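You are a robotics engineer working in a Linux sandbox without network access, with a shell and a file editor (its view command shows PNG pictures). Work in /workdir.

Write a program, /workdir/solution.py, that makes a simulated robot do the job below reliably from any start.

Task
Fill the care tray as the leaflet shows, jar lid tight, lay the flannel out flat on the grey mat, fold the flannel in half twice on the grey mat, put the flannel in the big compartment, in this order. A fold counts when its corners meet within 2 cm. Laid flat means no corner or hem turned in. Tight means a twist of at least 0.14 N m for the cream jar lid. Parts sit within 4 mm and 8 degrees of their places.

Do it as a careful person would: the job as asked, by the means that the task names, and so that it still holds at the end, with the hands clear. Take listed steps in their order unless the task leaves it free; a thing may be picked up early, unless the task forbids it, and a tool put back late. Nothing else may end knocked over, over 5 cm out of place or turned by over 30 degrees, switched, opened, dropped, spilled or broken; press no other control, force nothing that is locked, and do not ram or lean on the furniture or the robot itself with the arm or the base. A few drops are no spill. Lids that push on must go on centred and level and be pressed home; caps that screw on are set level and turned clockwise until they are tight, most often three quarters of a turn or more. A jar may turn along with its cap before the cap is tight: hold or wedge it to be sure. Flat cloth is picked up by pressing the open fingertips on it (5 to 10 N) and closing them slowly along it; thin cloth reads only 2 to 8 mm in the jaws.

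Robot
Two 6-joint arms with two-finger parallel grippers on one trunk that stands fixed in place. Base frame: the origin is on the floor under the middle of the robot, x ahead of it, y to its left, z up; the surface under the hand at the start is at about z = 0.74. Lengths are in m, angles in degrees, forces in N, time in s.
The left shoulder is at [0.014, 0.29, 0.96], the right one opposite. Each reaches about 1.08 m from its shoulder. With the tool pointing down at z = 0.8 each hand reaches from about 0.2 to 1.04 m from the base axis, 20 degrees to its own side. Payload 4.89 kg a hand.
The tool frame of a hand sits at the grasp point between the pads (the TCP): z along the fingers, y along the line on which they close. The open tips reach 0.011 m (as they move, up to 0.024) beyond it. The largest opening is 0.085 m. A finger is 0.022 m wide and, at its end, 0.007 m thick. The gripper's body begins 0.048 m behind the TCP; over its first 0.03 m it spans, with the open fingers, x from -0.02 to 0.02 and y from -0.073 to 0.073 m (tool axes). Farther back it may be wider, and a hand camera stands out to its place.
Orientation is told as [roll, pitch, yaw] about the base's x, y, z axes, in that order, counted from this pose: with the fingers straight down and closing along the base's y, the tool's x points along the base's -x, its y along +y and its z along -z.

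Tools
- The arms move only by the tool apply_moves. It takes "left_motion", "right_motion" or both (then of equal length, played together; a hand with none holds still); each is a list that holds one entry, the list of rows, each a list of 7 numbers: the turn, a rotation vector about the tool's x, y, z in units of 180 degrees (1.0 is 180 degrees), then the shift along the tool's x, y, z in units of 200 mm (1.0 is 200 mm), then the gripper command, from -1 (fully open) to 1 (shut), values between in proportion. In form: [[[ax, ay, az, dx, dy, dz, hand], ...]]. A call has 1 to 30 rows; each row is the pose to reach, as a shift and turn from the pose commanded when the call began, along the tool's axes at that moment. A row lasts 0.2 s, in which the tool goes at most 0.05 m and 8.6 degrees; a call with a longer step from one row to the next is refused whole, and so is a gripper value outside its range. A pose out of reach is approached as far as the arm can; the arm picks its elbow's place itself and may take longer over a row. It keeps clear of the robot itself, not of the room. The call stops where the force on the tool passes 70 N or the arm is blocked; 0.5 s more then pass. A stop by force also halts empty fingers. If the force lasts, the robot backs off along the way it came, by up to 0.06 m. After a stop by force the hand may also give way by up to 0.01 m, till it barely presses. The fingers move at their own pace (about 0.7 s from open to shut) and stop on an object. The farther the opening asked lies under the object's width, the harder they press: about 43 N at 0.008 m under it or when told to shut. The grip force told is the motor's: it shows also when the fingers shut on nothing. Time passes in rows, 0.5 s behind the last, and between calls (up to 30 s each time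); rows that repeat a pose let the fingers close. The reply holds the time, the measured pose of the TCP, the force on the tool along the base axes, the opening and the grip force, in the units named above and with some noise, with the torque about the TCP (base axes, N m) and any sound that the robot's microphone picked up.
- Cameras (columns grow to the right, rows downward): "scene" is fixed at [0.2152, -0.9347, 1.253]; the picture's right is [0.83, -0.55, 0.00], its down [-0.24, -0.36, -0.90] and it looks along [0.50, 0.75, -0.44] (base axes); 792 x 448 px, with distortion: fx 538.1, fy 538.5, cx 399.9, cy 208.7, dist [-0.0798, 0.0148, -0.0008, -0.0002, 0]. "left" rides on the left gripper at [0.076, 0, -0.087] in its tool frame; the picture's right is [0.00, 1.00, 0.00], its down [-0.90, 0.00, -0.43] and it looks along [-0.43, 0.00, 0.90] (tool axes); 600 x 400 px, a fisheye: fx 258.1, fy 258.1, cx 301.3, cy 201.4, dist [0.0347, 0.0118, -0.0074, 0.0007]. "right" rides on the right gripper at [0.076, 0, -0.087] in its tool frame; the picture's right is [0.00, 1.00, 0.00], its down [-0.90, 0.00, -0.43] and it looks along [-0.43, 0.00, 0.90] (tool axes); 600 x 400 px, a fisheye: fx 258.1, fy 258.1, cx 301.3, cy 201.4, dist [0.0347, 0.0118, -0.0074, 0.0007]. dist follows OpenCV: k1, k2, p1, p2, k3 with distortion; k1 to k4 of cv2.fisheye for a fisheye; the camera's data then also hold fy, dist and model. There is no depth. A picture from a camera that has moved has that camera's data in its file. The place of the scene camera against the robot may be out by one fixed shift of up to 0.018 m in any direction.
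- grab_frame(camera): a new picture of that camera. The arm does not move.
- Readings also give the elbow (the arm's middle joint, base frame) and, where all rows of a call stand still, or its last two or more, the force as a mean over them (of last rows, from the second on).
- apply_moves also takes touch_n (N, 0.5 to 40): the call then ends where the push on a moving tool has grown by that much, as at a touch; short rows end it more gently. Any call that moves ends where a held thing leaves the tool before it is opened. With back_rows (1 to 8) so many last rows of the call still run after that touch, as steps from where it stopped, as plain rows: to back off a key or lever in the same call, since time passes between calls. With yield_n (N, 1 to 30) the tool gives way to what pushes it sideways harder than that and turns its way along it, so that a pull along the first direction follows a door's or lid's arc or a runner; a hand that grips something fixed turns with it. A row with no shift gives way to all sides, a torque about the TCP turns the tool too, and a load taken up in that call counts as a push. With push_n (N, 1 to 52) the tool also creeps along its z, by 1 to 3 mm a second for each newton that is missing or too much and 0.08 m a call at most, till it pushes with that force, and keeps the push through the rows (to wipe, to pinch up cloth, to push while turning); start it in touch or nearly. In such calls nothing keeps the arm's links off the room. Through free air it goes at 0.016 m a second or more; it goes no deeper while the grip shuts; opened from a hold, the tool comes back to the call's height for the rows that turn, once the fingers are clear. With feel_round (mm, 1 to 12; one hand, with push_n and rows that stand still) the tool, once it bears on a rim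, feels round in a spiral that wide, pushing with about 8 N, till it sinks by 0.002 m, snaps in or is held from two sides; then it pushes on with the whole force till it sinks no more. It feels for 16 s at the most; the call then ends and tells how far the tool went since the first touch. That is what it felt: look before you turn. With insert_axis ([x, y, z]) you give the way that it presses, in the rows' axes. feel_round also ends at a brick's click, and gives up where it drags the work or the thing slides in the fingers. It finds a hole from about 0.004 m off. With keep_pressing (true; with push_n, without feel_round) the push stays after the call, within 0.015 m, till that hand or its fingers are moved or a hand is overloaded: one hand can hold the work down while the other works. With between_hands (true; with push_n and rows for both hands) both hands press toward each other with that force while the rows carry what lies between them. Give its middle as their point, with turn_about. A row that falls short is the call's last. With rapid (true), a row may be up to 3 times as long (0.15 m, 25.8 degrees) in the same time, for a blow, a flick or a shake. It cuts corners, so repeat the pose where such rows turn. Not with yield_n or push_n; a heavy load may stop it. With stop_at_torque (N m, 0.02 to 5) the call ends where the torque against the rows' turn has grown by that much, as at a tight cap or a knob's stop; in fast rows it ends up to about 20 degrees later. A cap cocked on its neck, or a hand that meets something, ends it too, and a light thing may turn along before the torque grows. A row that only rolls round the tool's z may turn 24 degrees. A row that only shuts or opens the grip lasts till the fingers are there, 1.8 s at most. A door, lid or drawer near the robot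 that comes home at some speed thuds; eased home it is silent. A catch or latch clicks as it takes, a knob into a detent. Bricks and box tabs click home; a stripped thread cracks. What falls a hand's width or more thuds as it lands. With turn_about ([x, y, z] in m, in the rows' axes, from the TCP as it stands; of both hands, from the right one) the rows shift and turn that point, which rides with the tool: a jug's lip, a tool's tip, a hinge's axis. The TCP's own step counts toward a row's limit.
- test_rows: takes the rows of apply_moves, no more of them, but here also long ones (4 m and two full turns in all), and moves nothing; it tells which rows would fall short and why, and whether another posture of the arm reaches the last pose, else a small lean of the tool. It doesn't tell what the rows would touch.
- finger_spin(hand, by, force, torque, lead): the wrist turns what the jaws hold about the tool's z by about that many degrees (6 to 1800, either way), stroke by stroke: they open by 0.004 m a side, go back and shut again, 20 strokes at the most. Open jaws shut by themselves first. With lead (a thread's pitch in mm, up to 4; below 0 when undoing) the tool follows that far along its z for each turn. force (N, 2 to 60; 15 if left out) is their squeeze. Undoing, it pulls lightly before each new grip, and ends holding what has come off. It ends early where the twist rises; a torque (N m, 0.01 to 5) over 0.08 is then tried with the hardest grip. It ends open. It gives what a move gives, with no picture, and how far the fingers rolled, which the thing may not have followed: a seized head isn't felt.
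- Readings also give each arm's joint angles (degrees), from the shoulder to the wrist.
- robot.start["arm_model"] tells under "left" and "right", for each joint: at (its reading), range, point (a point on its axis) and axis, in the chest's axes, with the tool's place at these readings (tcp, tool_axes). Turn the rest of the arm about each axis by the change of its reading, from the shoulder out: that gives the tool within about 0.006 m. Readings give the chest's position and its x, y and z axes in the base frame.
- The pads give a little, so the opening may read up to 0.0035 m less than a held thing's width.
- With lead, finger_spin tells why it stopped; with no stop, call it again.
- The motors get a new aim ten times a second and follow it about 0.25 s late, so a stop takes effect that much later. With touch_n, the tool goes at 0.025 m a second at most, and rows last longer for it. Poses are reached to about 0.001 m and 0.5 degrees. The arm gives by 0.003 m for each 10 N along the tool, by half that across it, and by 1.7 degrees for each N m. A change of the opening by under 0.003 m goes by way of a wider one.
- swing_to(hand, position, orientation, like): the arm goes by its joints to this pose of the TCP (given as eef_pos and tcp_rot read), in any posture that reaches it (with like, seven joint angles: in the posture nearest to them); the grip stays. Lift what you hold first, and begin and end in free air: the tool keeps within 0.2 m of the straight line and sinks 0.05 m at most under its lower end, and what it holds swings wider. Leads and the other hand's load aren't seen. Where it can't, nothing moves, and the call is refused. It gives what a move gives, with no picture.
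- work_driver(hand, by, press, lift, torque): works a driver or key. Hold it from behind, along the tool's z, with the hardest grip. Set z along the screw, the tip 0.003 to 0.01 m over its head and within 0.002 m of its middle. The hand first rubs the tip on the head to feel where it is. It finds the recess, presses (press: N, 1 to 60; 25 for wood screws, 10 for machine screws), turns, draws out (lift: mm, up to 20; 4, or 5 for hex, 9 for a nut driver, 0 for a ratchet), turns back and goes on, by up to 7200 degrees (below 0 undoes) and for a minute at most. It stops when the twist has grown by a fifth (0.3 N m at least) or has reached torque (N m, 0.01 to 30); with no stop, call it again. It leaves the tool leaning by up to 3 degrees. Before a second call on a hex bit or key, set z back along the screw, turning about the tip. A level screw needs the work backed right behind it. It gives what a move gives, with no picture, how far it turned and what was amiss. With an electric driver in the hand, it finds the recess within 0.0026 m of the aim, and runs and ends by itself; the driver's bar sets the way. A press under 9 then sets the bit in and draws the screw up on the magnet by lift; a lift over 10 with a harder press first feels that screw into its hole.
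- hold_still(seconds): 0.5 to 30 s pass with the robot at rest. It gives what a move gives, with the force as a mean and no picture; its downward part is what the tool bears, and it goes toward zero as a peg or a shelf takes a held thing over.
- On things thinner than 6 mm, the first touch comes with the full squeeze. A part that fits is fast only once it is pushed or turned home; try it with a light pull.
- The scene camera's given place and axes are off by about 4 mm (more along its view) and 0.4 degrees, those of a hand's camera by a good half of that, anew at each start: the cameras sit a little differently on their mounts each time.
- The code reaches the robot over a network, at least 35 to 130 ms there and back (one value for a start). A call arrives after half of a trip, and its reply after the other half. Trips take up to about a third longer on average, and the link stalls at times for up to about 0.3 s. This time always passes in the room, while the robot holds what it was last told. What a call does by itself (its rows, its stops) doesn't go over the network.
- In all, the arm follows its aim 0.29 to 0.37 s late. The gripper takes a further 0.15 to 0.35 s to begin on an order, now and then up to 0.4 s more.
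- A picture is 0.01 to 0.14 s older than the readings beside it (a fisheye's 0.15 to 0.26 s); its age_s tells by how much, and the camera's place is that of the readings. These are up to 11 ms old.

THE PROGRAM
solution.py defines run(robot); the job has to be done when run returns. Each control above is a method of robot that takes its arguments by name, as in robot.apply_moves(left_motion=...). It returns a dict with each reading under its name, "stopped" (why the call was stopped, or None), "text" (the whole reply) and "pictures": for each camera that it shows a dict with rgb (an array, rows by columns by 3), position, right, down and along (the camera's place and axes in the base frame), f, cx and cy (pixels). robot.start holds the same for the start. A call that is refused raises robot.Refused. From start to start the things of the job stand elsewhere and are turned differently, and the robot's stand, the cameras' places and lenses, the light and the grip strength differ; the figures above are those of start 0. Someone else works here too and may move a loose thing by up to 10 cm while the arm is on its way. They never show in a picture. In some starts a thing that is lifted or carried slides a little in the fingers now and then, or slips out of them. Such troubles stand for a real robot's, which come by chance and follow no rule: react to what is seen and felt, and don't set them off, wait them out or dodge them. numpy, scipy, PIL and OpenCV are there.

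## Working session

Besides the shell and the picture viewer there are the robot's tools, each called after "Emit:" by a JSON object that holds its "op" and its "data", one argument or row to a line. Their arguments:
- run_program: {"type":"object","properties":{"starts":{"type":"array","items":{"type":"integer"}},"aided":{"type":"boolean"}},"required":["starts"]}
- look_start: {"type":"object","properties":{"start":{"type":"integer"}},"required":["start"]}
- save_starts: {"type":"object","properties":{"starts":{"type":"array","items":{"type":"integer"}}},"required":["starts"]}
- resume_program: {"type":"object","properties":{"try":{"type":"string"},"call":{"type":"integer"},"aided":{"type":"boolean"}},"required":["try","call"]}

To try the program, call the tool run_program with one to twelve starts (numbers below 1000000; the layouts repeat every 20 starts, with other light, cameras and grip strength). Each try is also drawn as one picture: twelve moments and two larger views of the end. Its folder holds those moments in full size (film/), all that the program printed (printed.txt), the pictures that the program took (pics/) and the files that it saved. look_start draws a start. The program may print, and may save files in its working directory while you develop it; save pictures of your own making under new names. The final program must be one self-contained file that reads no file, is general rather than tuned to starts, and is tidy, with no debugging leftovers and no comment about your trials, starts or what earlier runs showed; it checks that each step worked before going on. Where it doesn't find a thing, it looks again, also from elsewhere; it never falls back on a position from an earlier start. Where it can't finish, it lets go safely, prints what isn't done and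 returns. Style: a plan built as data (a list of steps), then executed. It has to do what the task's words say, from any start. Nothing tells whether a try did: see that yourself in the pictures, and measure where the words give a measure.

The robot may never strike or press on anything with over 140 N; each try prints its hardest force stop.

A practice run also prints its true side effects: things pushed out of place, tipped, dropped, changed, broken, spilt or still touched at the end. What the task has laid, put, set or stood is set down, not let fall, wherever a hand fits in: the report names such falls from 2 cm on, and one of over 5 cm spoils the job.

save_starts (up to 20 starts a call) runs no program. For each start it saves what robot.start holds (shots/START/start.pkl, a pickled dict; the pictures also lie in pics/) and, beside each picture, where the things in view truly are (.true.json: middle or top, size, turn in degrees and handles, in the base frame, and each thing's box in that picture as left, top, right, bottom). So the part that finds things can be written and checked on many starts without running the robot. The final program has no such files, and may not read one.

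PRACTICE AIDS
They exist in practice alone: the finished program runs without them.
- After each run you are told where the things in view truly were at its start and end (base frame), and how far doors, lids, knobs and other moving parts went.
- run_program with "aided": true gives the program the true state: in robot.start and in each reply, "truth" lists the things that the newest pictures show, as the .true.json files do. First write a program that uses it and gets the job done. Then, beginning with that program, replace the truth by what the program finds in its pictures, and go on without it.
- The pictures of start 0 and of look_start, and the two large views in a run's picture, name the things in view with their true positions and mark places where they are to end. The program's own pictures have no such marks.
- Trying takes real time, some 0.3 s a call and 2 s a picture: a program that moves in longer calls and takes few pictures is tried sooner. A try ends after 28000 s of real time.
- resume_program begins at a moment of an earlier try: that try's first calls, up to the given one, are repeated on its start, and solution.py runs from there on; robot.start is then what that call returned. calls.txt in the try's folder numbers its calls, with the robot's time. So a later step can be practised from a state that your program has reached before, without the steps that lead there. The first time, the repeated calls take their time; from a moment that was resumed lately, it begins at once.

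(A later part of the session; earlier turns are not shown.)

```bash
cd /workdir && wc -l src/*.py dev/devlib.py && cat src/e_cloth.py
```

```text
  226 src/a_base.py
  203 src/b_view.py
   88 src/c_job.py
  518 src/d_tray.py
  655 src/e_cloth.py
   84 dev/devlib.py
 1774 total
# ---------------------------------------------------------------- seeing the flannel

CLOTH = 0.26

Tip = namedtuple("Tip", "xy angle inward rough")


class Cloth:
    """The flannel's silhouette: its points, its outline and the tips that stick out of it."""

    def __init__(self, chart, contour):
        self.chart = chart
        self.mask = cv2.drawContours(np.zeros(chart.seen.shape, np.uint8), [contour], 0, 1, -1)
        self.points = chart.xy[self.mask > 0]
        self.outline = chart.place(contour)
        self.middle = self.points.mean(0)
        self.share = len(self.points) * chart.cell ** 2 / CLOTH ** 2
        rim = cv2.dilate(self.mask, np.ones((7, 7))) > 0
        self.whole = chart.seen[rim].all() and not (rim[[0, -1]].any() or rim[:, [0, -1]].any())
        self.tips = self.find_tips(contour[:, 0])

    def find_tips(self, contour):
        cell = self.chart.cell
        radius = round(0.024 / cell)
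        disc = cv2.circle(np.zeros((2 * radius + 1,) * 2, np.float32), (radius, radius), radius, 1, -1)
        filled = cv2.filter2D(self.mask.astype(np.float32), -1, disc / disc.sum(), borderType=cv2.BORDER_CONSTANT)
        angles = 360 * filled[contour[:, 1], contour[:, 0]] - 12
        light = cv2.GaussianBlur(np.log(self.chart.rgb[..., :2].sum(-1) + 10), (0, 0), 0.002 / cell)
        slope = np.hypot(*np.gradient(light, cell))
        inner = cv2.erode(self.mask, np.ones((round(0.011 / cell),) * 2)) > 0
        tips = []
        for k in np.argsort(angles):
            xy = self.outline[k]
            if angles[k] > 145:
                break
            if (angles[k] > angles[np.linalg.norm(self.outline - xy, axis=1) < 0.018].min()
                    or any(np.linalg.norm(xy - tip.xy) < 0.02 for tip in tips)):
                continue
            near = np.linalg.norm(self.chart.xy - xy, axis=-1) < 0.04
            rough = np.percentile(slope[near & inner], 90) if (near & inner).any() else 50.0
            tips.append(Tip(xy, angles[k], unit(self.chart.xy[near & (self.mask > 0)].mean(0) - xy), rough))
        return tips

    def sides(self, yaw):
        """In axes turned by yaw, the offsets of the near, right, far and left side, each without its ends."""
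        local = (self.outline - self.middle) @ yawed(yaw)[:2, :2]
        central = np.abs(local) < 0.8 * np.percentile(np.abs(local), 85, axis=0)
        return [local[central[:, 1 - axis] & (sign * local[:, axis] > 0), axis] for sign in (-1, 1) for axis in (0, 1)]

    def box(self, forward):
        """The rectangle along the straight sides: its pose, with x nearest to forward, and its size."""
        yaw = min(forward + np.arange(-45, 45, 0.25), key=lambda yaw: np.mean(
            np.concatenate([np.abs(side - np.median(side)) for side in self.sides(yaw)])))
        low, high = np.reshape([np.median(side) for side in self.sides(yaw)], (2, 2))
        return Pose(at(self.middle + yawed(yaw)[:2, :2] @ (low + high) / 2, MAT_TOP), yawed(yaw)), high - low

    def extent(self, forward):
        """The length and width over all, with whatever sticks out."""
        return np.ptp(self.outline @ self.box(forward)[0].R[:2, :2], axis=0)

    def edge_at(self, xy, inward):
        """Where the silhouette begins on the line through xy that runs inward."""
        offsets = self.points - xy
        on_line = np.abs(offsets @ across(inward)) < 0.005
        return xy + inward * (offsets[on_line] @ inward).min() if on_line.any() else xy

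    def corners(self, forward):
        """The outermost points toward near right, near left, far left and far right."""
        return np.array([self.outline[(self.outline @ heading(forward + turn)).argmax()]
                         for turn in (-135, 135, 45, -45)])

    def corner_tips(self, forward):
        return [Tip(corner, 90, unit(self.middle - corner), 0) for corner in self.corners(self.box(forward)[0].yaw)]

    def blunt(self, forward):
        """Which corners lack their very tips."""
        areas = [((tip.xy - self.points) @ tip.inward > -0.008).sum() * self.chart.cell ** 2 for tip in self.corner_tips(forward)]
        return np.array(areas) > 2.5 * 0.008 ** 2

    def flaws(self, forward):
        """The corners, and the way from each to where its two hems would meet if they ran on straight."""
        box, size = self.box(forward)
        local = (self.outline - box.xy) @ box.R[:2, :2] / (size / 2)

        def hem(axis, sign, end):
            """The offset of a hem at one of its ends, going by its two halves."""
            halves = [np.median(local[(sign * local[:, axis] > 0) & between(half * local[:, 1 - axis], 0, 0.75), axis])
                      for half in (end, -end)]
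            return halves[0] + 0.8 * (halves[0] - halves[1])

        meets = [(hem(0, x, y), hem(1, y, x), 0) for x, y in ((-1, -1), (-1, 1), (1, 1), (1, -1))]
        corners = self.corners(box.yaw)
        return corners, box.carry(meets * np.r_[size / 2, 0])[:, :2] - corners


def is_cloth(rgb):
    _, red, blue = shades(rgb)
    return (blue < -0.47) & (red > -0.25) & (red < 0.32)


def spot_cloth(views, middle, reach, z=MAT_TOP + 0.003):
    chart = Chart(views, middle - reach, middle + reach, z, 0.001 if reach < 0.35 else 0.002)
    yellow = is_cloth(cv2.GaussianBlur(chart.rgb, (0, 0), 1.0)) & chart.seen
    yellow = cv2.morphologyEx(yellow.astype(np.uint8), cv2.MORPH_OPEN, np.ones((4, 4)))
    contours, _ = cv2.findContours(yellow, cv2.RETR_EXTERNAL, cv2.CHAIN_APPROX_NONE)
    largest = max(contours, key=cv2.contourArea, default=None)
    if largest is None or cv2.contourArea(largest) * chart.cell ** 2 < 0.1 * CLOTH ** 2:
        return None
    return Cloth(chart, largest)


def hand_for(job, xy):
    return "right" if xy[1] < job.mat.p[1] - 0.15 else "left"


def see_cloth(job, middle, height=0.36):
    """Looks at the flannel, from the side on which it lies, until all of it is in the picture."""
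    elsewhere = [job.mat.xy + offset for offset in ((0, 0.25), (0, 0), (-0.2, 0.15), (-0.15, -0.1), (0, -0.35))]
    views = []
    for _ in range(8):
        hand = hand_for(job, middle)
        job.park(*(other for other in HANDS if other != hand))
        views.append(job.look(hand, middle, height))
        cloth = spot_cloth(views, middle, 0.3, min(ground(job, middle), TABLE + COMPARTMENT_FLOOR) + 0.003)
        if cloth is not None and cloth.whole and np.linalg.norm(cloth.middle - middle) < 0.07:
            job.cloth = cloth
            return cloth
        if cloth is not None:
            middle, height = cloth.middle, min(max(height, 0.36) + 0.04 * (not cloth.whole), 0.44)
        elif elsewhere:
            middle, height = elsewhere.pop(0), 0.42
    raise Trouble("the flannel is not to be seen")


# ---------------------------------------------------------------- holding the flannel

P = dict(extent=0.15, side=0.257, ins=0.014, rest=2.5, rounds=25, bare=0.0, drag=0.012, d0=0.0035, ltilt=28, stilt=15, aoff=-0.0007, sweep=0.58, share=1.0, tol=0.007, until=1e9, iron=6, roll=3, pat=8, inner=0.035)


@dataclass
class Nip:
    """Where and how a hand pinches the cloth."""
    xy: np.ndarray                      # midway between the open fingertips
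    closing: np.ndarray                 # the line on which they close
    opening: float
    sweep: float = 0.0                  # at 0.5 the hand moves so that the finger on the closing side stays put
    tipping: tuple = (0.0, 0.0)         # toward where and by how many degrees the gripper leans
    yaw: float = 0.0                    # of the two yaws that suit, the hand takes the one nearer to this
    slide: float = 0.0                  # it lands upright so far out on the side it leans to, and slides the top layer in

    @property
    def axes(self):
        yaw = self.yaw + wrap(bearing(self.closing) - 90 - self.yaw, 180)
        return leant(self.tipping) @ yawed(yaw) @ DOWN


def leant(toward):
    """The turn that leans an upright thing toward a plane vector, by as many degrees as that is long."""
    return turned(np.radians(at(across(toward), 0)))


def fingertips_at(arms, hand, place, axes):
    """The tool pose that has the shut fingertips at that place."""
    axes = arms.leaning(hand, Pose(place - TIP * axes[:, 2], axes)).R
    return Pose(place - TIP * axes[:, 2], axes)


def holding_cloth(job, hand):
    return job.arms.opening[hand] == SHUT and job.arms.width(hand) > 0.0007


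def press_through(job, track, push):
    """Plays rows with the fingertips pressed down, and goes on where cloth that shifts in the jaws stops the call."""
    for _ in range(4):
        stop = all(track.values()) and job.arms.play(track, push_n=push)["stopped"]
        if not stop or "left the tool" not in stop:
            return
        done = int(stop.split()[3])
        track = {hand: (rows[done - 1:done] * 3 * bool(rows[done:]) + rows[done:])[-30:] for hand, rows in track.items()}
        log("RESUMED PRESS", done)


def nip_pose(job, hand, nip, height, slid=0.0, tipped=0.0):
    """The tool pose for a nip, that high over the ground and so far on with its slide and its lean."""
    xy = nip.xy + (1 - slid) * nip.slide * unit(nip.tipping)
    axes = leant((tipped - 1) * bool(nip.slide) * np.array(nip.tipping)) @ nip.axes
    return fingertips_at(job.arms, hand, at(xy, ground(job, nip.xy) + 0.011 * abs(nip.axes[2, 0]) + height), axes)


def touch_down(job, nips):
    job.arms.move(**{hand: [nip.opening, nip_pose(job, hand, nip, 0.1)] for hand, nip in nips.items()})
    for step, height in ((0.03, 0.017), (0.005, 0.003)):
        job.arms.move(step, **{hand: [nip_pose(job, hand, nip, height)] for hand, nip in nips.items()})


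def nip_rows(job, nips):
    """The rows in which pressed fingertips slide, lean and shut."""
    stages = [(0, 0)] * 3
    if any(nip.slide for nip in nips.values()):
        stages += [(k / 3, 0) for k in (1, 2, 3, 3)] + [(1, k / 5) for k in (1, 2, 3, 4, 5, 5, 5)]
    count = min(int(min(nip.opening for nip in nips.values()) / 0.0033) + 1, 15)
    track = {}
    for hand, nip in nips.items():
        poses = [nip_pose(job, hand, nip, 0.003, *stage) for stage in stages]
        track[hand] = [(pose, nip.opening) for pose in poses]
        track[hand] += [(poses[-1].shifted(at(nip.closing, 0) * nip.sweep * (nip.opening - opening)), opening)
                        for opening in [*np.linspace(nip.opening, SHUT, count), SHUT]]
    return track


def come_away(job, paths):
    """Moves empty hands off the cloth; cloth that clings to a finger stops the call as it comes off."""
    try:
        job.arms.move(0.03, **paths)
    except Blocked:
        job.arms.move(0.03, **paths)


def pinch(job, nips):
    """Presses the fingertips on the cloth and shuts them on it; a hand that catches nothing tries again, wider."""
    for _ in range(3):
        touch_down(job, nips)
        press_through(job, nip_rows(job, nips), 8)
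        nips = {hand: nip for hand, nip in nips.items() if not holding_cloth(job, hand)}
        if not nips:
            return
        log("AGAIN", list(nips))
        come_away(job, {hand: [job.arms.pose(hand).shifted(0.02 * UP)] for hand in nips})
        for nip in nips.values():
            nip.xy, nip.opening = nip.xy + 0.006 * nip.sweep * nip.closing, nip.opening + 0.006
    raise Trouble("the flannel was not caught")


def lift_off(job, hands):
    """Draws the hands back along their fingers and sets them upright."""
    arms = job.arms
    paths = {}
    for hand in hands:
        back = arms.leaning(hand, arms.pose(hand).nudged((0, 0, -0.025, 0, 0, 0)))
        paths[hand] = [back, arms.leaning(hand, upright(back.xy, max(back.p[2], 0.88), back.yaw))]
    come_away(job, paths)


def let_go(job, hands, onward=np.zeros(2)):
    """Opens the fingers, strokes on along the cloth and lifts the hands."""
    arms = job.arms
    arms.move(0.01, **{hand: [0.03, arms.pose(hand).shifted(at(onward, 0))] for hand in hands})
    lift_off(job, hands)


def unpinch(job, nips, neat=False):
    """Undoes pinches with the fingertips pressed on the cloth, which draws the pleats out again."""
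    track = {}
    for hand, nip in nips.items():
        now = job.arms.pose(hand)
        outward = -at(unit((now.R @ nip.axes.T @ at(nip.closing, 0))[:2]), 0)
        track[hand] = [(now.shifted((nip.sweep + 0.3 * neat) * opening * outward), opening)
                       for opening in np.r_[0, 0, 0, np.linspace(0, 1, 10), 1] * (nip.opening + 0.008)]
    press_through(job, track, 7)
    lift_off(job, nips)


def stroke(job, nips, drags, length):
    """Presses the fingertips on the cloth and drags it; then one finger holds it while the other strokes on."""
    touch_down(job, nips)
    track = {}
    for hand, nip in nips.items():
        poses = [job.arms.pose(hand).shifted(at(share * drags[hand], 0)) for share in (0, 0, 0, 0, 0.25, 0.5, 0.75, 1, 1)]
        track[hand] = [(pose, nip.opening) for pose in poses]
        for more in [*np.linspace(0, length, 1 + round(length / 0.004)), length]:
            shift = at(nip.closing * more / 2, tip_length(nip.opening + more) - tip_length(nip.opening))
            track[hand].append((poses[-1].shifted(shift), nip.opening + more))
    press_through(job, track, 6)
    lift_off(job, nips)


def iron(job, strokes, stretch):
    """Draws two places of the cloth apart and strokes over each."""
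    nips = {hand: Nip(place - 0.034 * way, way, 0.012, yaw=-30 * SIDE[hand]) for hand, (place, way) in strokes.items()}
    apart = unit(nips["left"].xy - nips["right"].xy)
    stroke(job, nips, {hand: SIDE[hand] * apart * stretch / 2 for hand in HANDS}, 0.056)


class Line:
    """Both hands take hold of the flannel and then move together, as the two ends of a line."""

    def __init__(self, job, nips):
        self.job, self.arms, self.nips = job, job.arms, nips
        for hand in HANDS:
            nips[hand].yaw = wrap(bearing(nips["left"].xy - nips["right"].xy) - 90) - SIDE[hand] * 50
        pinch(job, nips)
        left, right = (nips[hand].xy + nips[hand].sweep * nips[hand].opening * nips[hand].closing for hand in HANDS)
        self.middle, self.span = (left + right) / 2, np.linalg.norm(left - right)
        self.turn = wrap(bearing(left - right) - 90)

    def at(self, middle, height, turn=0.0, tipping=(0.0, 0.0), slack=0.0, roll=0.0):
        """The hands' poses with the fingertips that high over the mat; roll lifts the left end about the right one."""
        left, span = heading(turn + 90), self.span - slack
        right_end, rolled = at(middle - span / 2 * left, MAT_TOP + height), leant(-roll * left)
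        ends = {"left": right_end + rolled @ at(span * left, 0), "right": right_end}
        return {hand: fingertips_at(self.arms, hand, ends[hand], rolled @ leant(tipping) @ yawed(turn - self.turn) @ self.nips[hand].axes)
                for hand in HANDS}

    def move(self, step, *stations):
< truncated lines 313-374 >
...it taut between them and draws it out over the mat.

    A neat spread takes a clean hem just inside its corners, lays it down the way it lay and smooths the pleats out.
    Gives the two places at which it let go.
    """
    left, right = sorted(tips, key=lambda tip: -tip.xy[1])
    along = unit(left.xy - right.xy)
    inward = across(along) * np.sign(across(along) @ (cloth.middle - left.xy))
    nips = {}
    for hand, tip in zip(HANDS, (left, right)):
        sideways = -SIDE[hand] * along
        side_hem = cloth.edge_at(tip.xy + 0.02 * sideways + 0.013 * inward, sideways)
        hem = cloth.edge_at(side_hem + 0.024 * sideways, inward)
        nips[hand] = (Nip(hem + 0.013 * inward, sideways, 0.032, 0.5) if neat
                      else Nip(tip.xy + 0.018 * tip.inward, across(tip.inward), 0.034))
    line = Line(job, nips)
    way = heading(180 if neat and inward[0] > 0 else 0)
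    lane = job.mat.xy + (0, 0.005 if neat else 0.04)
    if way[0] < 0:
        back, ahead = 0.16, 0.135
    else:
        back, ahead = min(0.26 if neat else 0.33, lane[0] - 0.35), 0.1 if neat else 0.115
    start, end, length = lane - back * way, lane + ahead * way, back + ahead
    ramp = [(0.0, 0.258), (length - 0.255, 0.228)] if neat else [(0.0, 0.28), (length - 0.17, 0.155)]
    high = ramp[0][1] + (0.03 if neat else 0.05)
    line.span -= 0.008
    line.move(0.04, *(line.at(line.middle + share ** 1.5 * (start - line.middle), 0.035 + share * (high - 0.035),
                              (1 - share ** 2) * line.turn) for share in np.linspace(0, 1, 5)))
    line.pull_taut(start, high)
    line.span -= 0.006
    line.move(0.03, *(line.at(start + distance * way, height) for distance, height in ramp),
              line.at(end - 0.05 * way, 0.03), line.at(end, 0.004))
    log("SPREAD", neat, way[0], line.span, 0)
    places = [job.arms.pose(hand).xy for hand in HANDS]
    if neat:
        unpinch(job, nips, neat)
    else:
        let_go(job, HANDS)
    return places


def within_grasp(job, hand, xy):
    """Whether a hand gets down there, clear of the tray and of the leaflet behind the mat."""
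    return (job.room_beside_tray(xy) > 0.035 and xy[0] < job.mat.p[0] + MAT_SIZE[0] / 2 + 0.005
            and np.linalg.norm(xy - job.arms.shoulder[hand][:2]) < 0.97)


def best_pair(job, cloth, shunned, held):
    """The two tips that are most likely the ends of one hem, and how far they are from looking so."""
    best = (np.inf, None)
    for a in cloth.tips:
        for b in cloth.tips:
            length = np.linalg.norm(a.xy - b.xy)
            along = unit(a.xy - b.xy)
            if not (0.78 * CLOTH < length < 1.25 * CLOTH and along[1] > 0.6
                    and within_grasp(job, "left", a.xy) and within_grasp(job, "right", b.xy)):
                continue
            side = (cloth.points - a.xy) @ across(along)
            beyond = min((side > 0.005).mean(), (side < -0.005).mean())
            cost = abs(length - CLOTH) / 0.02 + beyond / 0.04 + max(0, abs(along[0]) - 0.5)
            cost += sum(max(0, abs(tip.angle - 90) - 8) / 25 + min(tip.rough, 30) / 25 + 2 * shunned(tip) for tip in (a, b))
            cost += 3 * (bool(held) and np.linalg.norm(np.subtract(held, (a.xy, b.xy)), axis=1).max() < 0.065)
            if cost < best[0]:
                best = (cost, (a, b))
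    return best


def best_tip(job, cloth, shunned, angle):
    """The tip within grasp that is nearest to that angle; where there is none, a spot that is clear of the tray's walls."""
    tips = [tip for tip in cloth.tips if within_grasp(job, hand_for(job, tip.xy), tip.xy)]
    if tips:
        return min(tips, key=lambda tip: abs(tip.angle - angle) + 40 * shunned(tip) + 40 * (tip.xy[1] > job.mat.p[1] + 0.15))
    depth = cv2.distanceTransform(cloth.mask, cv2.DIST_L2, 3)[cloth.mask > 0] * cloth.chart.cell
    local = job.tray.inverse().carry(np.c_[cloth.points, np.zeros(len(depth))])[:, :2] - COMPARTMENT[:2]
    room = np.maximum(job.room_beside_tray(cloth.points), (COMPARTMENT_SIZE / 2 - np.abs(local)).min(1))
    return Tip(cloth.points[np.minimum(depth, room - 0.015).argmax()] - 0.016 * heading(0), 180, heading(0), 0)


def spread_out(job, cloth):
    """Whether the whole square shows, all of it on the mat."""
    box, size = cloth.box(job.mat.yaw)
    corners = job.mat.inverse().carry(np.c_[cloth.corners(box.yaw), np.zeros(4)])[:, :2]
    return cloth.share > 0.96 and size.min() > CLOTH - 0.014 and (np.abs(corners) < MAT_SIZE / 2 - 0.003).all()


def smooth_corners(job, cloth, lenient):
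    """Irons the flannel square along its diagonals; tells whether it then lies flat."""
    before = np.inf
    for attempt in range(6):
        corners, flaws = cloth.flaws(job.mat.yaw)
        square = corners + flaws
        diagonals = np.linalg.norm(square[2:] - square[:2], axis=1)
        short = diagonals.max() - diagonals
        sides = np.linalg.norm(square - np.roll(square, 1, 0), axis=1)
        outward = np.array([unit(corner - cloth.middle) for corner in corners])
        flaws -= outward * np.minimum((flaws * outward).sum(1, keepdims=True), 0)
        sizes = np.linalg.norm(flaws, axis=1)
        blunt = cloth.blunt(job.mat.yaw)
        log("flat?", cloth.share, cloth.box(job.mat.yaw)[1], sizes, blunt, "short", short, "sides", sides)
        if sizes.max() > 0.03 or not spread_out(job, cloth):
            break
        poor = sizes > 0.013 if lenient else (sizes > 0.007) | blunt
        whole = cloth.share > 1.0 and sides.min() > CLOTH - 0.003
        if attempt and whole and not poor.any() and short.max() < 0.004 + 0.001 * attempt:
            return True
        amiss = sizes[poor].sum() + 0.01 * (blunt & poor).sum() + 2 * max(CLOTH - 0.003 - sides.min(), 0) + 0.004 * (not whole)
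        if amiss > max(before - 0.004, 0):
            break
        ways = [unit(flaw + 0.006 * out) for flaw, out in zip(flaws, outward)]
        show(job, cloth, "iron" + ",".join("%d%s" % (1e3 * size, "b" * int(r)) for size, r in zip(sizes, blunt)) + "k%d" % (1e3 * (short[0] - short[1])))
        for k in np.argsort(short):
            ends = dict(zip(HANDS, (1, 3) if k else (2, 0)))
            if not attempt or not whole or poor[k::2].any() or short[k] > 0.004:
                iron(job, {hand: (corners[end] - 0.02 * outward[end], ways[end]) for hand, end in ends.items()},
                     min(0.004 + short[k], 0.017))
        before = amiss or np.inf
        cloth = see_cloth(job, cloth.middle)
    return False


def lay_flat(job):
    """Works the flannel out, round by round, until the whole square lies smooth on the mat."""
    middle = job.mat.xy + (0, 0.26) if job.cloth is None else job.cloth.middle
    missed, held, shares, neat_spreads = [], [], [], 0

    def shunned(tip):
        return sum(np.linalg.norm(tip.xy - xy) < 0.015 for xy in missed)

    for attempt in range(P["rounds"]):
        if job.arms.readings["clock"] > P["until"]:
            break
        cloth = see_cloth(job, middle)
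        tips = []
        try:
            if (neat_spreads or not attempt) and spread_out(job, cloth) and smooth_corners(job, cloth, attempt > 12):
                return show(job, job.cloth, "FLAT")
            cloth = job.cloth
            shares = [*shares, cloth.share] if cloth.share < 0.8 else []
            stalled = len(shares) > 3 and max(shares[-3:]) < max(shares[:-3]) + 0.06
            cost, tips = best_pair(job, cloth, shunned, held)
            tucked = spread_out(job, cloth) and cloth.blunt(job.mat.yaw).any()
            if cloth.share > 0.9 and neat_spreads > (0 if tucked else 1):
                tips, neat_spreads = cloth.corner_tips(job.mat.yaw)[:2], 0
                show(job, cloth, "flip", tips)
                held = spread(job, cloth, tips, False)
            elif cost > 9 or cloth.share < 0.3 or stalled:
                tips, neat_spreads = [best_tip(job, cloth, shunned, 90 * stalled)], 0
                shares = [] if stalled else shares
                show(job, cloth, "%.1f" % cost, tips)
                held = drag_out(job, *tips, 0.036 if stalled else 0.016)
            else:
                neat = cloth.share > (0.55 if all(abs(tip.angle - 90) < 20 for tip in tips) else 0.8)
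                neat_spreads = neat_spreads + 1 if neat else 0
                show(job, cloth, "%.1f" % cost, tips)
                held = spread(job, cloth, tips, neat)
            missed = []
        except Trouble as trouble:
            log("MISSED", trouble)
            STORY.append("x" + str(trouble)[-12:])
            missed += [tip.xy for tip in tips]
            put_cloth_down(job)
        middle = job.mat.xy - (0.03, -0.03)
    raise Trouble("the flannel does not lie flat")


# ---------------------------------------------------------------- folding the flannel

SPINE = 20                  # the bearing at which the first fold is laid: both arms can work on it there


def hang_in_half(job, line, turn, way, end, end_height, roll=0.0):
    """Lifts the cloth by a line, so that it hangs in half, and lays it down so; the leading half ends underneath.

    It comes down on a shallow slope, which drags the hems back instead of tucking them under.
    """
    high, start = CLOTH / 2 + 0.017, end - 0.21 * way
    line.move(0.02, *(line.at(line.middle + share * (start - line.middle), high, line.turn + share * (turn - line.turn))
                      for share in np.linspace(0, 1, 8)))
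    log("HANG", job.arms.width("left"), job.arms.width("right"))
    line.move(0.015, line.at(start + 0.005 * way, 0.126, turn, roll=roll), line.at(start + 0.09 * way, 0.08, turn, roll=roll),
              line.at(end - 0.04 * way, 0.027, turn, 20 * way), line.at(end, end_height, turn, 20 * way))
    let_go(job, HANDS, 0.015 * way)
    return see_cloth(job, end - 0.06 * way, 0.28)


def fold_once(job):
    """Folds the square by the middles of its side hems."""
    cloth = see_cloth(job, job.cloth.middle, 0.33)
    box, _ = cloth.box(job.mat.yaw)
    forward, left = box.R[:2, 0], box.R[:2, 1]
    corners, flaws = cloth.flaws(box.yaw)
    near_right, near_left, far_left, far_right = corners + flaws / 2
    nips = {}
    for hand, far, near in (("left", far_left, near_left), ("right", far_right, near_right)):
        inward = -SIDE[hand] * left
        nips[hand] = Nip(cloth.edge_at((far + near) / 2, inward) + 0.014 * inward, forward, 0.034)
    way = heading(SPINE - 90)
    cloth = hang_in_half(job, Line(job, nips), SPINE - 90, way, job.mat.xy + (-0.01, 0) + 0.062 * way, 0.007)
    show(job, cloth, "fold1")
    excess = cloth.extent(SPINE) - (CLOTH, CLOTH / 2)
    if (excess > (0.016, 0.011)).any() or cloth.share < 0.5:
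        open_strip(job)
        raise Trouble("the first fold is not neat")


def open_strip(job):
    """Undoes the first fold: spreads the flannel by the corners of the upper layer."""
    if job.arms.readings["clock"] > P["until"]: return
    spread(job, job.cloth, job.cloth.corner_tips(SPINE)[1:3], True)


def open_square(job, forward):
    """Undoes both folds: draws the flannel out by the corner of the top layer."""
    if job.arms.readings["clock"] > P["until"]: return
    drag_out(job, job.cloth.corner_tips(forward)[2], 0.04)


def fold_again(job):
    """Folds the strip by its middle. At the open side the left hand slides the upper layer back to get at the lower one."""
    cloth = job.cloth
    box, _ = cloth.box(SPINE)
    along, left = box.R[:2, 0], box.R[:2, 1]
    middle = box.xy + P["aoff"] * along
    hem = cloth.edge_at(middle, -left)
    nips = {"left": Nip(hem - (P["d0"] + P["drag"]) * left, along, 0.034, tipping=P["ltilt"] * left, slide=P["drag"]),
            "right": Nip(cloth.edge_at(middle, left) + 0.012 * left, along, 0.034, tipping=-15 * left)}
    line = Line(job, nips)
    line.move(0.02, line.at(line.middle, 0.045, line.turn))
    view = job.view("left")
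    below = np.array([[at(hem + a * along - b * left, MAT_TOP + 0.002) for a in np.linspace(-0.008, 0.008, 9)] for b in np.linspace(0.008, 0.03, 9)])
    share = is_cloth(view.sample(view.project(below))).mean()
    glance(view, below, "under%.2f" % share)
    if share > 0.15:
        line.move(0.01, line.at(line.middle, 0.008, line.turn))
        unpinch(job, nips)
        see_cloth(job, box.xy, 0.28)
        open_strip(job)
        raise Trouble("the lower layer was not caught")
    cloth = hang_in_half(job, line, box.yaw, -along, job.mat.xy - 0.1 * along, 0.014, P["roll"])
    show(job, cloth, "fold2")
    log("EXTENT", cloth.extent(SPINE))
    if cloth.extent(SPINE).max() > P["extent"]:
        open_square(job, SPINE)
        raise Trouble("the second fold is not neat")


def stow(job):
    """Carries the folded flannel by its spine and draws it over the tray's wall into the big compartment."""
    arms, cloth = job.arms, job.cloth
    job.park("left")
    find_tray_again(job)
    for attempt in range(4):
        box, _ = cloth.box(SPINE)
        inward = box.R[:2, 0]
        spine = cloth.edge_at(box.xy + (0, 0.012, -0.012, 0)[attempt] * across(inward), inward)
        nips = {"right": Nip(spine + (P["inner"] - 0.005) / 2 * inward, inward, P["inner"] + 0.005, P["sweep"], -8 * inward, SPINE - 90)}
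        pinch(job, nips)
        log("HANG", 0.0, arms.width("right"))
        if 0.0028 < arms.width("right") < 0.0055 or attempt == 3:
            break
        unpinch(job, nips)
        cloth = see_cloth(job, box.xy, 0.28)
        show(job, cloth, "fold2")
    yaw = wrap(job.tray.yaw, 90)
    way, middle = heading(yaw - 90), job.tray.carry(COMPARTMENT)[:2]
    wall, rim = middle - way * TRAY_SIZE[0] / 2, job.tray.p[2] + RIM

    def past_wall(distance, height, lean=0):
        return fingertips_at(arms, "right", at(wall + distance * way, rim + height), leant(lean * way) @ yawed(yaw) @ DOWN)

    here = arms.pose("right")
    arms.go("right", upright(here.xy + 0.02 * inward, 0.84, here.yaw), upright(here.xy + 0.05 * inward, 0.92, here.yaw),
            past_wall(-0.05, 0.125), step=0.025)
    arms.go("right", past_wall(-0.04, 0.095), past_wall(0.0, 0.095), past_wall(0.04, 0.08, P["stilt"] / 2), past_wall(0.072, 0.044, P["stilt"]),
            past_wall(0.108, 0.01, P["stilt"]), past_wall(0.14, COMPARTMENT_FLOOR - RIM + 0.011, P["stilt"]), step=0.012)
    if not holding_cloth(job, "right"):
        raise Trouble("the flannel slipped out of the fingers")
    let_go(job, ["right"])
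    cloth = see_cloth(job, middle, 0.28)
    show(job, cloth, "stowed")
    for k in P["ops"]:
        box, _ = cloth.box(yaw + 90)
        along, left = box.R[:2, 0], box.R[:2, 1]
        if k == "L":
            stroke(job, {"right": Nip(box.xy + 0.035 * along - 0.026 * left, left, 0.045)}, {"right": np.zeros(2)}, 0.04)
        else:
            stroke(job, {"right": Nip(box.xy + 0.013 * along + 0.047 * left, along, 0.012, yaw=yaw)}, {"right": 0.007 * along}, 0.04)
        cloth = see_cloth(job, middle, 0.28)
        log("OP", k, cloth.extent(yaw + 90))
        show(job, cloth, "stowed")
```

```bash
cd /workdir && cat src/a_base.py src/c_job.py
```

```text
"""Fill the shoe care tray as its leaflet shows, then flatten, fold and stow the flannel."""
from collections import namedtuple
from dataclasses import dataclass, field

import cv2
import numpy as np
from scipy.optimize import least_squares
from scipy.spatial.transform import Rotation

TABLE = 0.74
HANDS = ("left", "right")
SIDE = {"left": 1.0, "right": -1.0}
UP = np.array([0.0, 0.0, 1.0])


class Trouble(Exception):
    """Something did not go as intended."""


class Blocked(Trouble):
    """A hand did not get to where it was sent."""


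# ---------------------------------------------------------------- geometry

def unit(v):
    return np.asarray(v, float) / max(np.linalg.norm(v), 1e-9)


def across(v):
    """The plane vector v, turned left by a right angle."""
    return np.array([-v[1], v[0]])


def heading(degrees):
    return np.array([np.cos(np.radians(degrees)), np.sin(np.radians(degrees))])


def bearing(v):
    return float(np.degrees(np.arctan2(v[1], v[0])))


def wrap(degrees, period=360.0):
    return (degrees + period / 2) % period - period / 2


def at(xy, z):
    return np.array([xy[0], xy[1], z], float)


def turned(rotvec):
    return Rotation.from_rotvec(rotvec).as_matrix()


def yawed(degrees):
    return turned(UP * np.radians(degrees))


def angle_between(a, b):
    return float(np.degrees(Rotation.from_matrix(a.T @ b).magnitude()))


class Pose(namedtuple("Pose", "p R")):
    """A place and three axes."""

    def __matmul__(self, other):
        return Pose(self.p + self.R @ other.p, self.R @ other.R)

    def inverse(self):
        return Pose(-self.R.T @ self.p, self.R.T)

    def carry(self, points):
        return np.asarray(points, float) @ self.R.T + self.p

    def shifted(self, by):
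        return Pose(self.p + by, self.R)

    def nudged(self, six):
        """Shifted by six[:3] and turned by six[3:], both in its own axes."""
        return self @ Pose(np.asarray(six[:3], float), turned(six[3:]))

    def toward(self, other, share):
        """Part of the way to the other pose; the yaw never passes 180 degrees, where the wrist ends."""
        spin = other.yaw - self.yaw
        tilt = Rotation.from_matrix(self.R.T @ yawed(-spin) @ other.R).as_rotvec()
        return Pose(self.p + share * (other.p - self.p), yawed(share * spin) @ self.R @ turned(share * tilt))

    def turn_to(self, other):
        """How many degrees of turning that way takes."""
        return 4 * max(angle_between(self.toward(other, k / 4).R, self.toward(other, (k + 1) / 4).R) for k in range(4))

    @property
    def xy(self):
        return self.p[:2]

    @property
    def yaw(self):
        """The turn about the vertical, read off the y axis so that it also suits a tool."""
        return wrap(bearing(self.R[:2, 1]) - 90)


# ---------------------------------------------------------------- the arms

DOWN = np.diag([-1.0, 1.0, -1.0])
OPEN, SHUT = 0.085, 0.0
TIP = 0.023                 # from the grasp point to the tips of nearly shut fingers
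ARM_FOLDED, ARM_STRETCHED = 0.165, 0.810
WRIST_LINK, WRIST_OFFSET, WRIST_HEIGHT = 0.1, 0.134, 0.242


def upright(xy, z, yaw=0.0):
    """The tool pose with the fingers straight down."""
    return Pose(at(xy, z), yawed(yaw) @ DOWN)


class Arms:
    """Moves the hands through poses given in the base frame and keeps the newest readings."""

    def __init__(self, robot):
        self.robot = robot
        self.readings = dict(robot.start)
        self.opening = {hand: OPEN for hand in HANDS}
        chest = np.array(robot.start["chest position"])
        self.shoulder = {hand: chest + robot.start["arm_model"][hand]["point"][0] for hand in HANDS}

    def call(self, control, **arguments):
        try:
            reply = getattr(self.robot, control)(**arguments)
        except self.robot.Refused as refusal:
            raise Blocked(f"{control} was refused: {refusal}") from refusal
        self.readings.update(reply)
        return reply

    def pose(self, hand):
        turn = Rotation.from_euler("xyz", self.readings[hand + "_tcp_rot"], degrees=True)
        return Pose(np.array(self.readings[hand + "_eef_pos"], float), turn.as_matrix() @ DOWN)

    def width(self, hand):
        return self.readings[hand + "_width"]

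    def force(self, hand):
        return np.array(self.readings[hand + "_force"], float)

    def stretch(self, hand, pose):
        """The distance from shoulder to wrist for a pose with the fingers more or less down."""
        wrist = pose.p - WRIST_HEIGHT * pose.R[:, 2] - self.shoulder[hand]
        out = np.sqrt(max(wrist[:2] @ wrist[:2] - WRIST_OFFSET ** 2, 0.0))
        lean = pose.R[:2, 2] @ unit(wrist[:2])
        return np.hypot(out - WRIST_LINK * np.sqrt(1 - lean ** 2), wrist[2] - WRIST_LINK * lean)

    def reaches(self, hand, pose):
        return ARM_FOLDED <= self.stretch(hand, pose) <= ARM_STRETCHED

    def leaning(self, hand, pose):
        """The pose, with the fingers leant outward or inward as far as it takes to reach it."""
        axis = at(across(unit(pose.xy - self.shoulder[hand][:2])), 0) * np.sign(0.5 - self.stretch(hand, pose))
        for degrees in range(0, 46):
            leant = Pose(pose.p, turned(axis * np.radians(degrees)) @ pose.R)
            if self.reaches(hand, leant):
                break
        return leant

    def rows(self, hand, origin, poses):
        """(pose, opening) pairs as the rows of a call that begins at origin."""
        rows = []
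        for pose, opening in poses:
            step = origin.inverse() @ pose
            turn = Rotation.from_matrix(step.R).as_rotvec() / np.pi
            rows.append([*map(float, turn), *map(float, step.p / 0.2), float(1 - 2 * opening / OPEN)])
        return {hand + "_motion": [rows]}

    def track(self, paths, step):
        """Paths of equal length, cut into rows. An entry is a pose or a new opening."""
        now = {hand: (self.pose(hand), self.opening[hand]) for hand in paths}
        track = {hand: [] for hand in paths}
        for entries in zip(*paths.values()):
            goal = {hand: (entry, now[hand][1]) if isinstance(entry, Pose) else (now[hand][0], entry)
                    for hand, entry in zip(paths, entries)}
            count = 1 + int(max(max(np.linalg.norm(goal[hand][0].p - now[hand][0].p) / step,
                                    now[hand][0].turn_to(goal[hand][0]) / 8.0) for hand in paths))
            for hand in paths:
                track[hand] += [(now[hand][0].toward(goal[hand][0], (k + 1) / count), goal[hand][1])
                                for k in range(count)]
            now = goal
        return track

    def move(self, step=0.045, **paths):
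        """Free motion of one hand or both; raises Blocked unless they arrive."""
        track = self.track(paths, step)
        for first in range(0, len(next(iter(track.values()))), 30):
            part = {hand: poses[first:first + 30] for hand, poses in track.items()}
            reply = self.play(part)
            for hand, poses in part.items():
                now, goal = self.pose(hand), poses[-1][0]
                if reply["stopped"] or np.linalg.norm(now.p - goal.p) > 0.012 or angle_between(now.R, goal.R) > 4:
                    raise Blocked(reply["stopped"] or f"the {hand} hand fell short")

    def play(self, track, **options):
        for hand, poses in track.items():
            options.update(self.rows(hand, self.pose(hand), poses))
            self.opening[hand] = poses[-1][1]
        return self.call("apply_moves", **options)

    def go(self, hand, *path, step=0.045):
        self.move(step, **{hand: path})

    def settle(self, hand, pose):
        """Goes to a pose and takes out what error is left."""
        for _ in range(3):
            self.go(hand, pose)
            now = self.pose(hand)
            if np.linalg.norm(now.p - pose.p) < 0.0005 and angle_between(now.R, pose.R) < 0.4:
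                break

    def feel(self, hand, *path, step=0.004, **options):
        """One call that may end at a touch; tells why it stopped, if it did."""
        track = self.track({hand: path}, step)
        return self.play({hand: track[hand][:30]}, **options)["stopped"]

    def passable(self, hand, *path):
        """Whether the arm can follow the path without meeting a limit or the robot itself."""
        poses = self.track({hand: path}, 0.15)[hand]
        poses = poses[::-1][::1 + len(poses) // 30][::-1]
        return "short" not in self.call("test_rows", **self.rows(hand, self.pose(hand), poses))["text"]


# ---------------------------------------------------------------- the job's state

MAT_SIZE, MAT_TOP = np.array([0.33, 0.35]), TABLE + 0.002
TRAY_SIZE = np.array([0.192, 0.336])
CAMERA_OUT, CAMERA_BACK = 0.076, 0.087


@dataclass
class Job:
    """The arms, and what has been learnt about the bench so far."""
    arms: Arms
    mount_error: dict = field(default_factory=lambda: {hand: np.zeros(6) for hand in HANDS})
    mat: Pose = None
    tray: Pose = None
    survey: list = field(default_factory=list)
    places: dict = field(default_factory=dict)
    seated: list = field(default_factory=list)
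    cloth: object = None

    def view(self, hand):
        picture = self.arms.call("grab_frame", camera=hand)["pictures"][hand]
        return View(picture, self.arms.pose(hand), self.arms.opening[hand], self.mount_error[hand])

    def viewpoint(self, hand, xy, height, yaw=0.0):
        """A tool pose whose camera is that high over the table and has the place in its clear field."""
        xy = xy + heading(yaw) * (CAMERA_OUT - 0.13 * height)
        return self.arms.leaning(hand, upright(xy, TABLE + height - CAMERA_BACK, yaw))

    def look(self, hand, xy, height, yaw=0.0):
        now = self.arms.pose(hand)
        lifted = self.arms.leaning(hand, Pose(at(now.xy, max(now.p[2], 0.87)), now.R))
        self.arms.go(hand, lifted, self.viewpoint(hand, xy, height, yaw), OPEN)
        return self.view(hand)

    def room_beside_tray(self, xy):
        local = (xy - self.tray.xy) @ yawed(self.tray.yaw)[:2, :2]
        return np.linalg.norm(np.maximum(np.abs(local) - TRAY_SIZE / 2, 0), axis=-1)

    def rest_pose(self, hand):
        y = 0.1 if self.mat is None else self.mat.p[1]
        return upright((0.48, y + SIDE[hand] * 0.48), 1.02)

    def park(self, *hands):
        """Lifts the hands and takes them to their own sides, out of each other's way."""
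        paths = {}
        for hand in hands:
            now = self.arms.pose(hand)
            lifted = self.arms.leaning(hand, upright(now.xy, max(now.p[2], 0.93), now.yaw))
            paths[hand] = [lifted, self.rest_pose(hand)]
        if any(np.linalg.norm(self.arms.pose(hand).p - path[-1].p) > 0.03 for hand, path in paths.items()):
            self.arms.move(**paths)


# ---------------------------------------------------------------- the mat

def spot_mat(views):
    chart = Chart(views, (0.3, -0.35), (1.1, 0.55), MAT_TOP, 0.005)
    light, red, blue = shades(chart.rgb)
    grey = (np.abs(red + 0.04) < 0.07) & (np.abs(blue + 0.05) < 0.08) & (light > 0.5) & (light < 1.15)
    a, b = MAT_SIZE / 2
    layers = [(grey, [(0, 0, a + 0.03, b + 0.03, -1.0), (0, 0, a, b, 1.0)]),
              (-1.0 * is_table(chart.rgb), [(0, 0, a, b, 1.0)])]
    score, xy, yaw = best_match(chart, layers, range(-15, 16, 3))
    return Pose(at(xy, MAT_TOP), yawed(yaw)) if score > 0.3 else None


def find_mat(job):
    """Finds the mat with the left camera, and with it that camera's error on its mount."""
    job.park("right")
    views = []
    for xy in ((0.68, 0.12), (0.75, 0.0), (0.6, 0.25)):
        views.append(job.look("left", np.array(xy), 0.42))
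        mat = spot_mat(views)
        if mat is not None:
            break
    else:
        raise Trouble("the grey mat is not to be seen")
    job.mat = mat
    job.park("right")
    for offset, height, yaw in (((0, 0.06), 0.32, 70), ((-0.06, 0.03), 0.27, 0), ((0, -0.03), 0.32, -70)):
        views.append(job.look("left", mat.xy + offset, height, yaw))
    fit = fit_outline(views, mat, rectangle(np.zeros(2), MAT_SIZE, 0, 0.008), greener_outside,
                      (0.02, 0.02, 0, 0, 0, 0.05), (0.015, 0.008, 0.004, 0.003), calibrate=True)
    if fit.support < 0.35:
        raise Trouble("the edges of the grey mat are unclear")
    job.mat, job.mount_error["left"] = fit.pose, fit.mount_error
```

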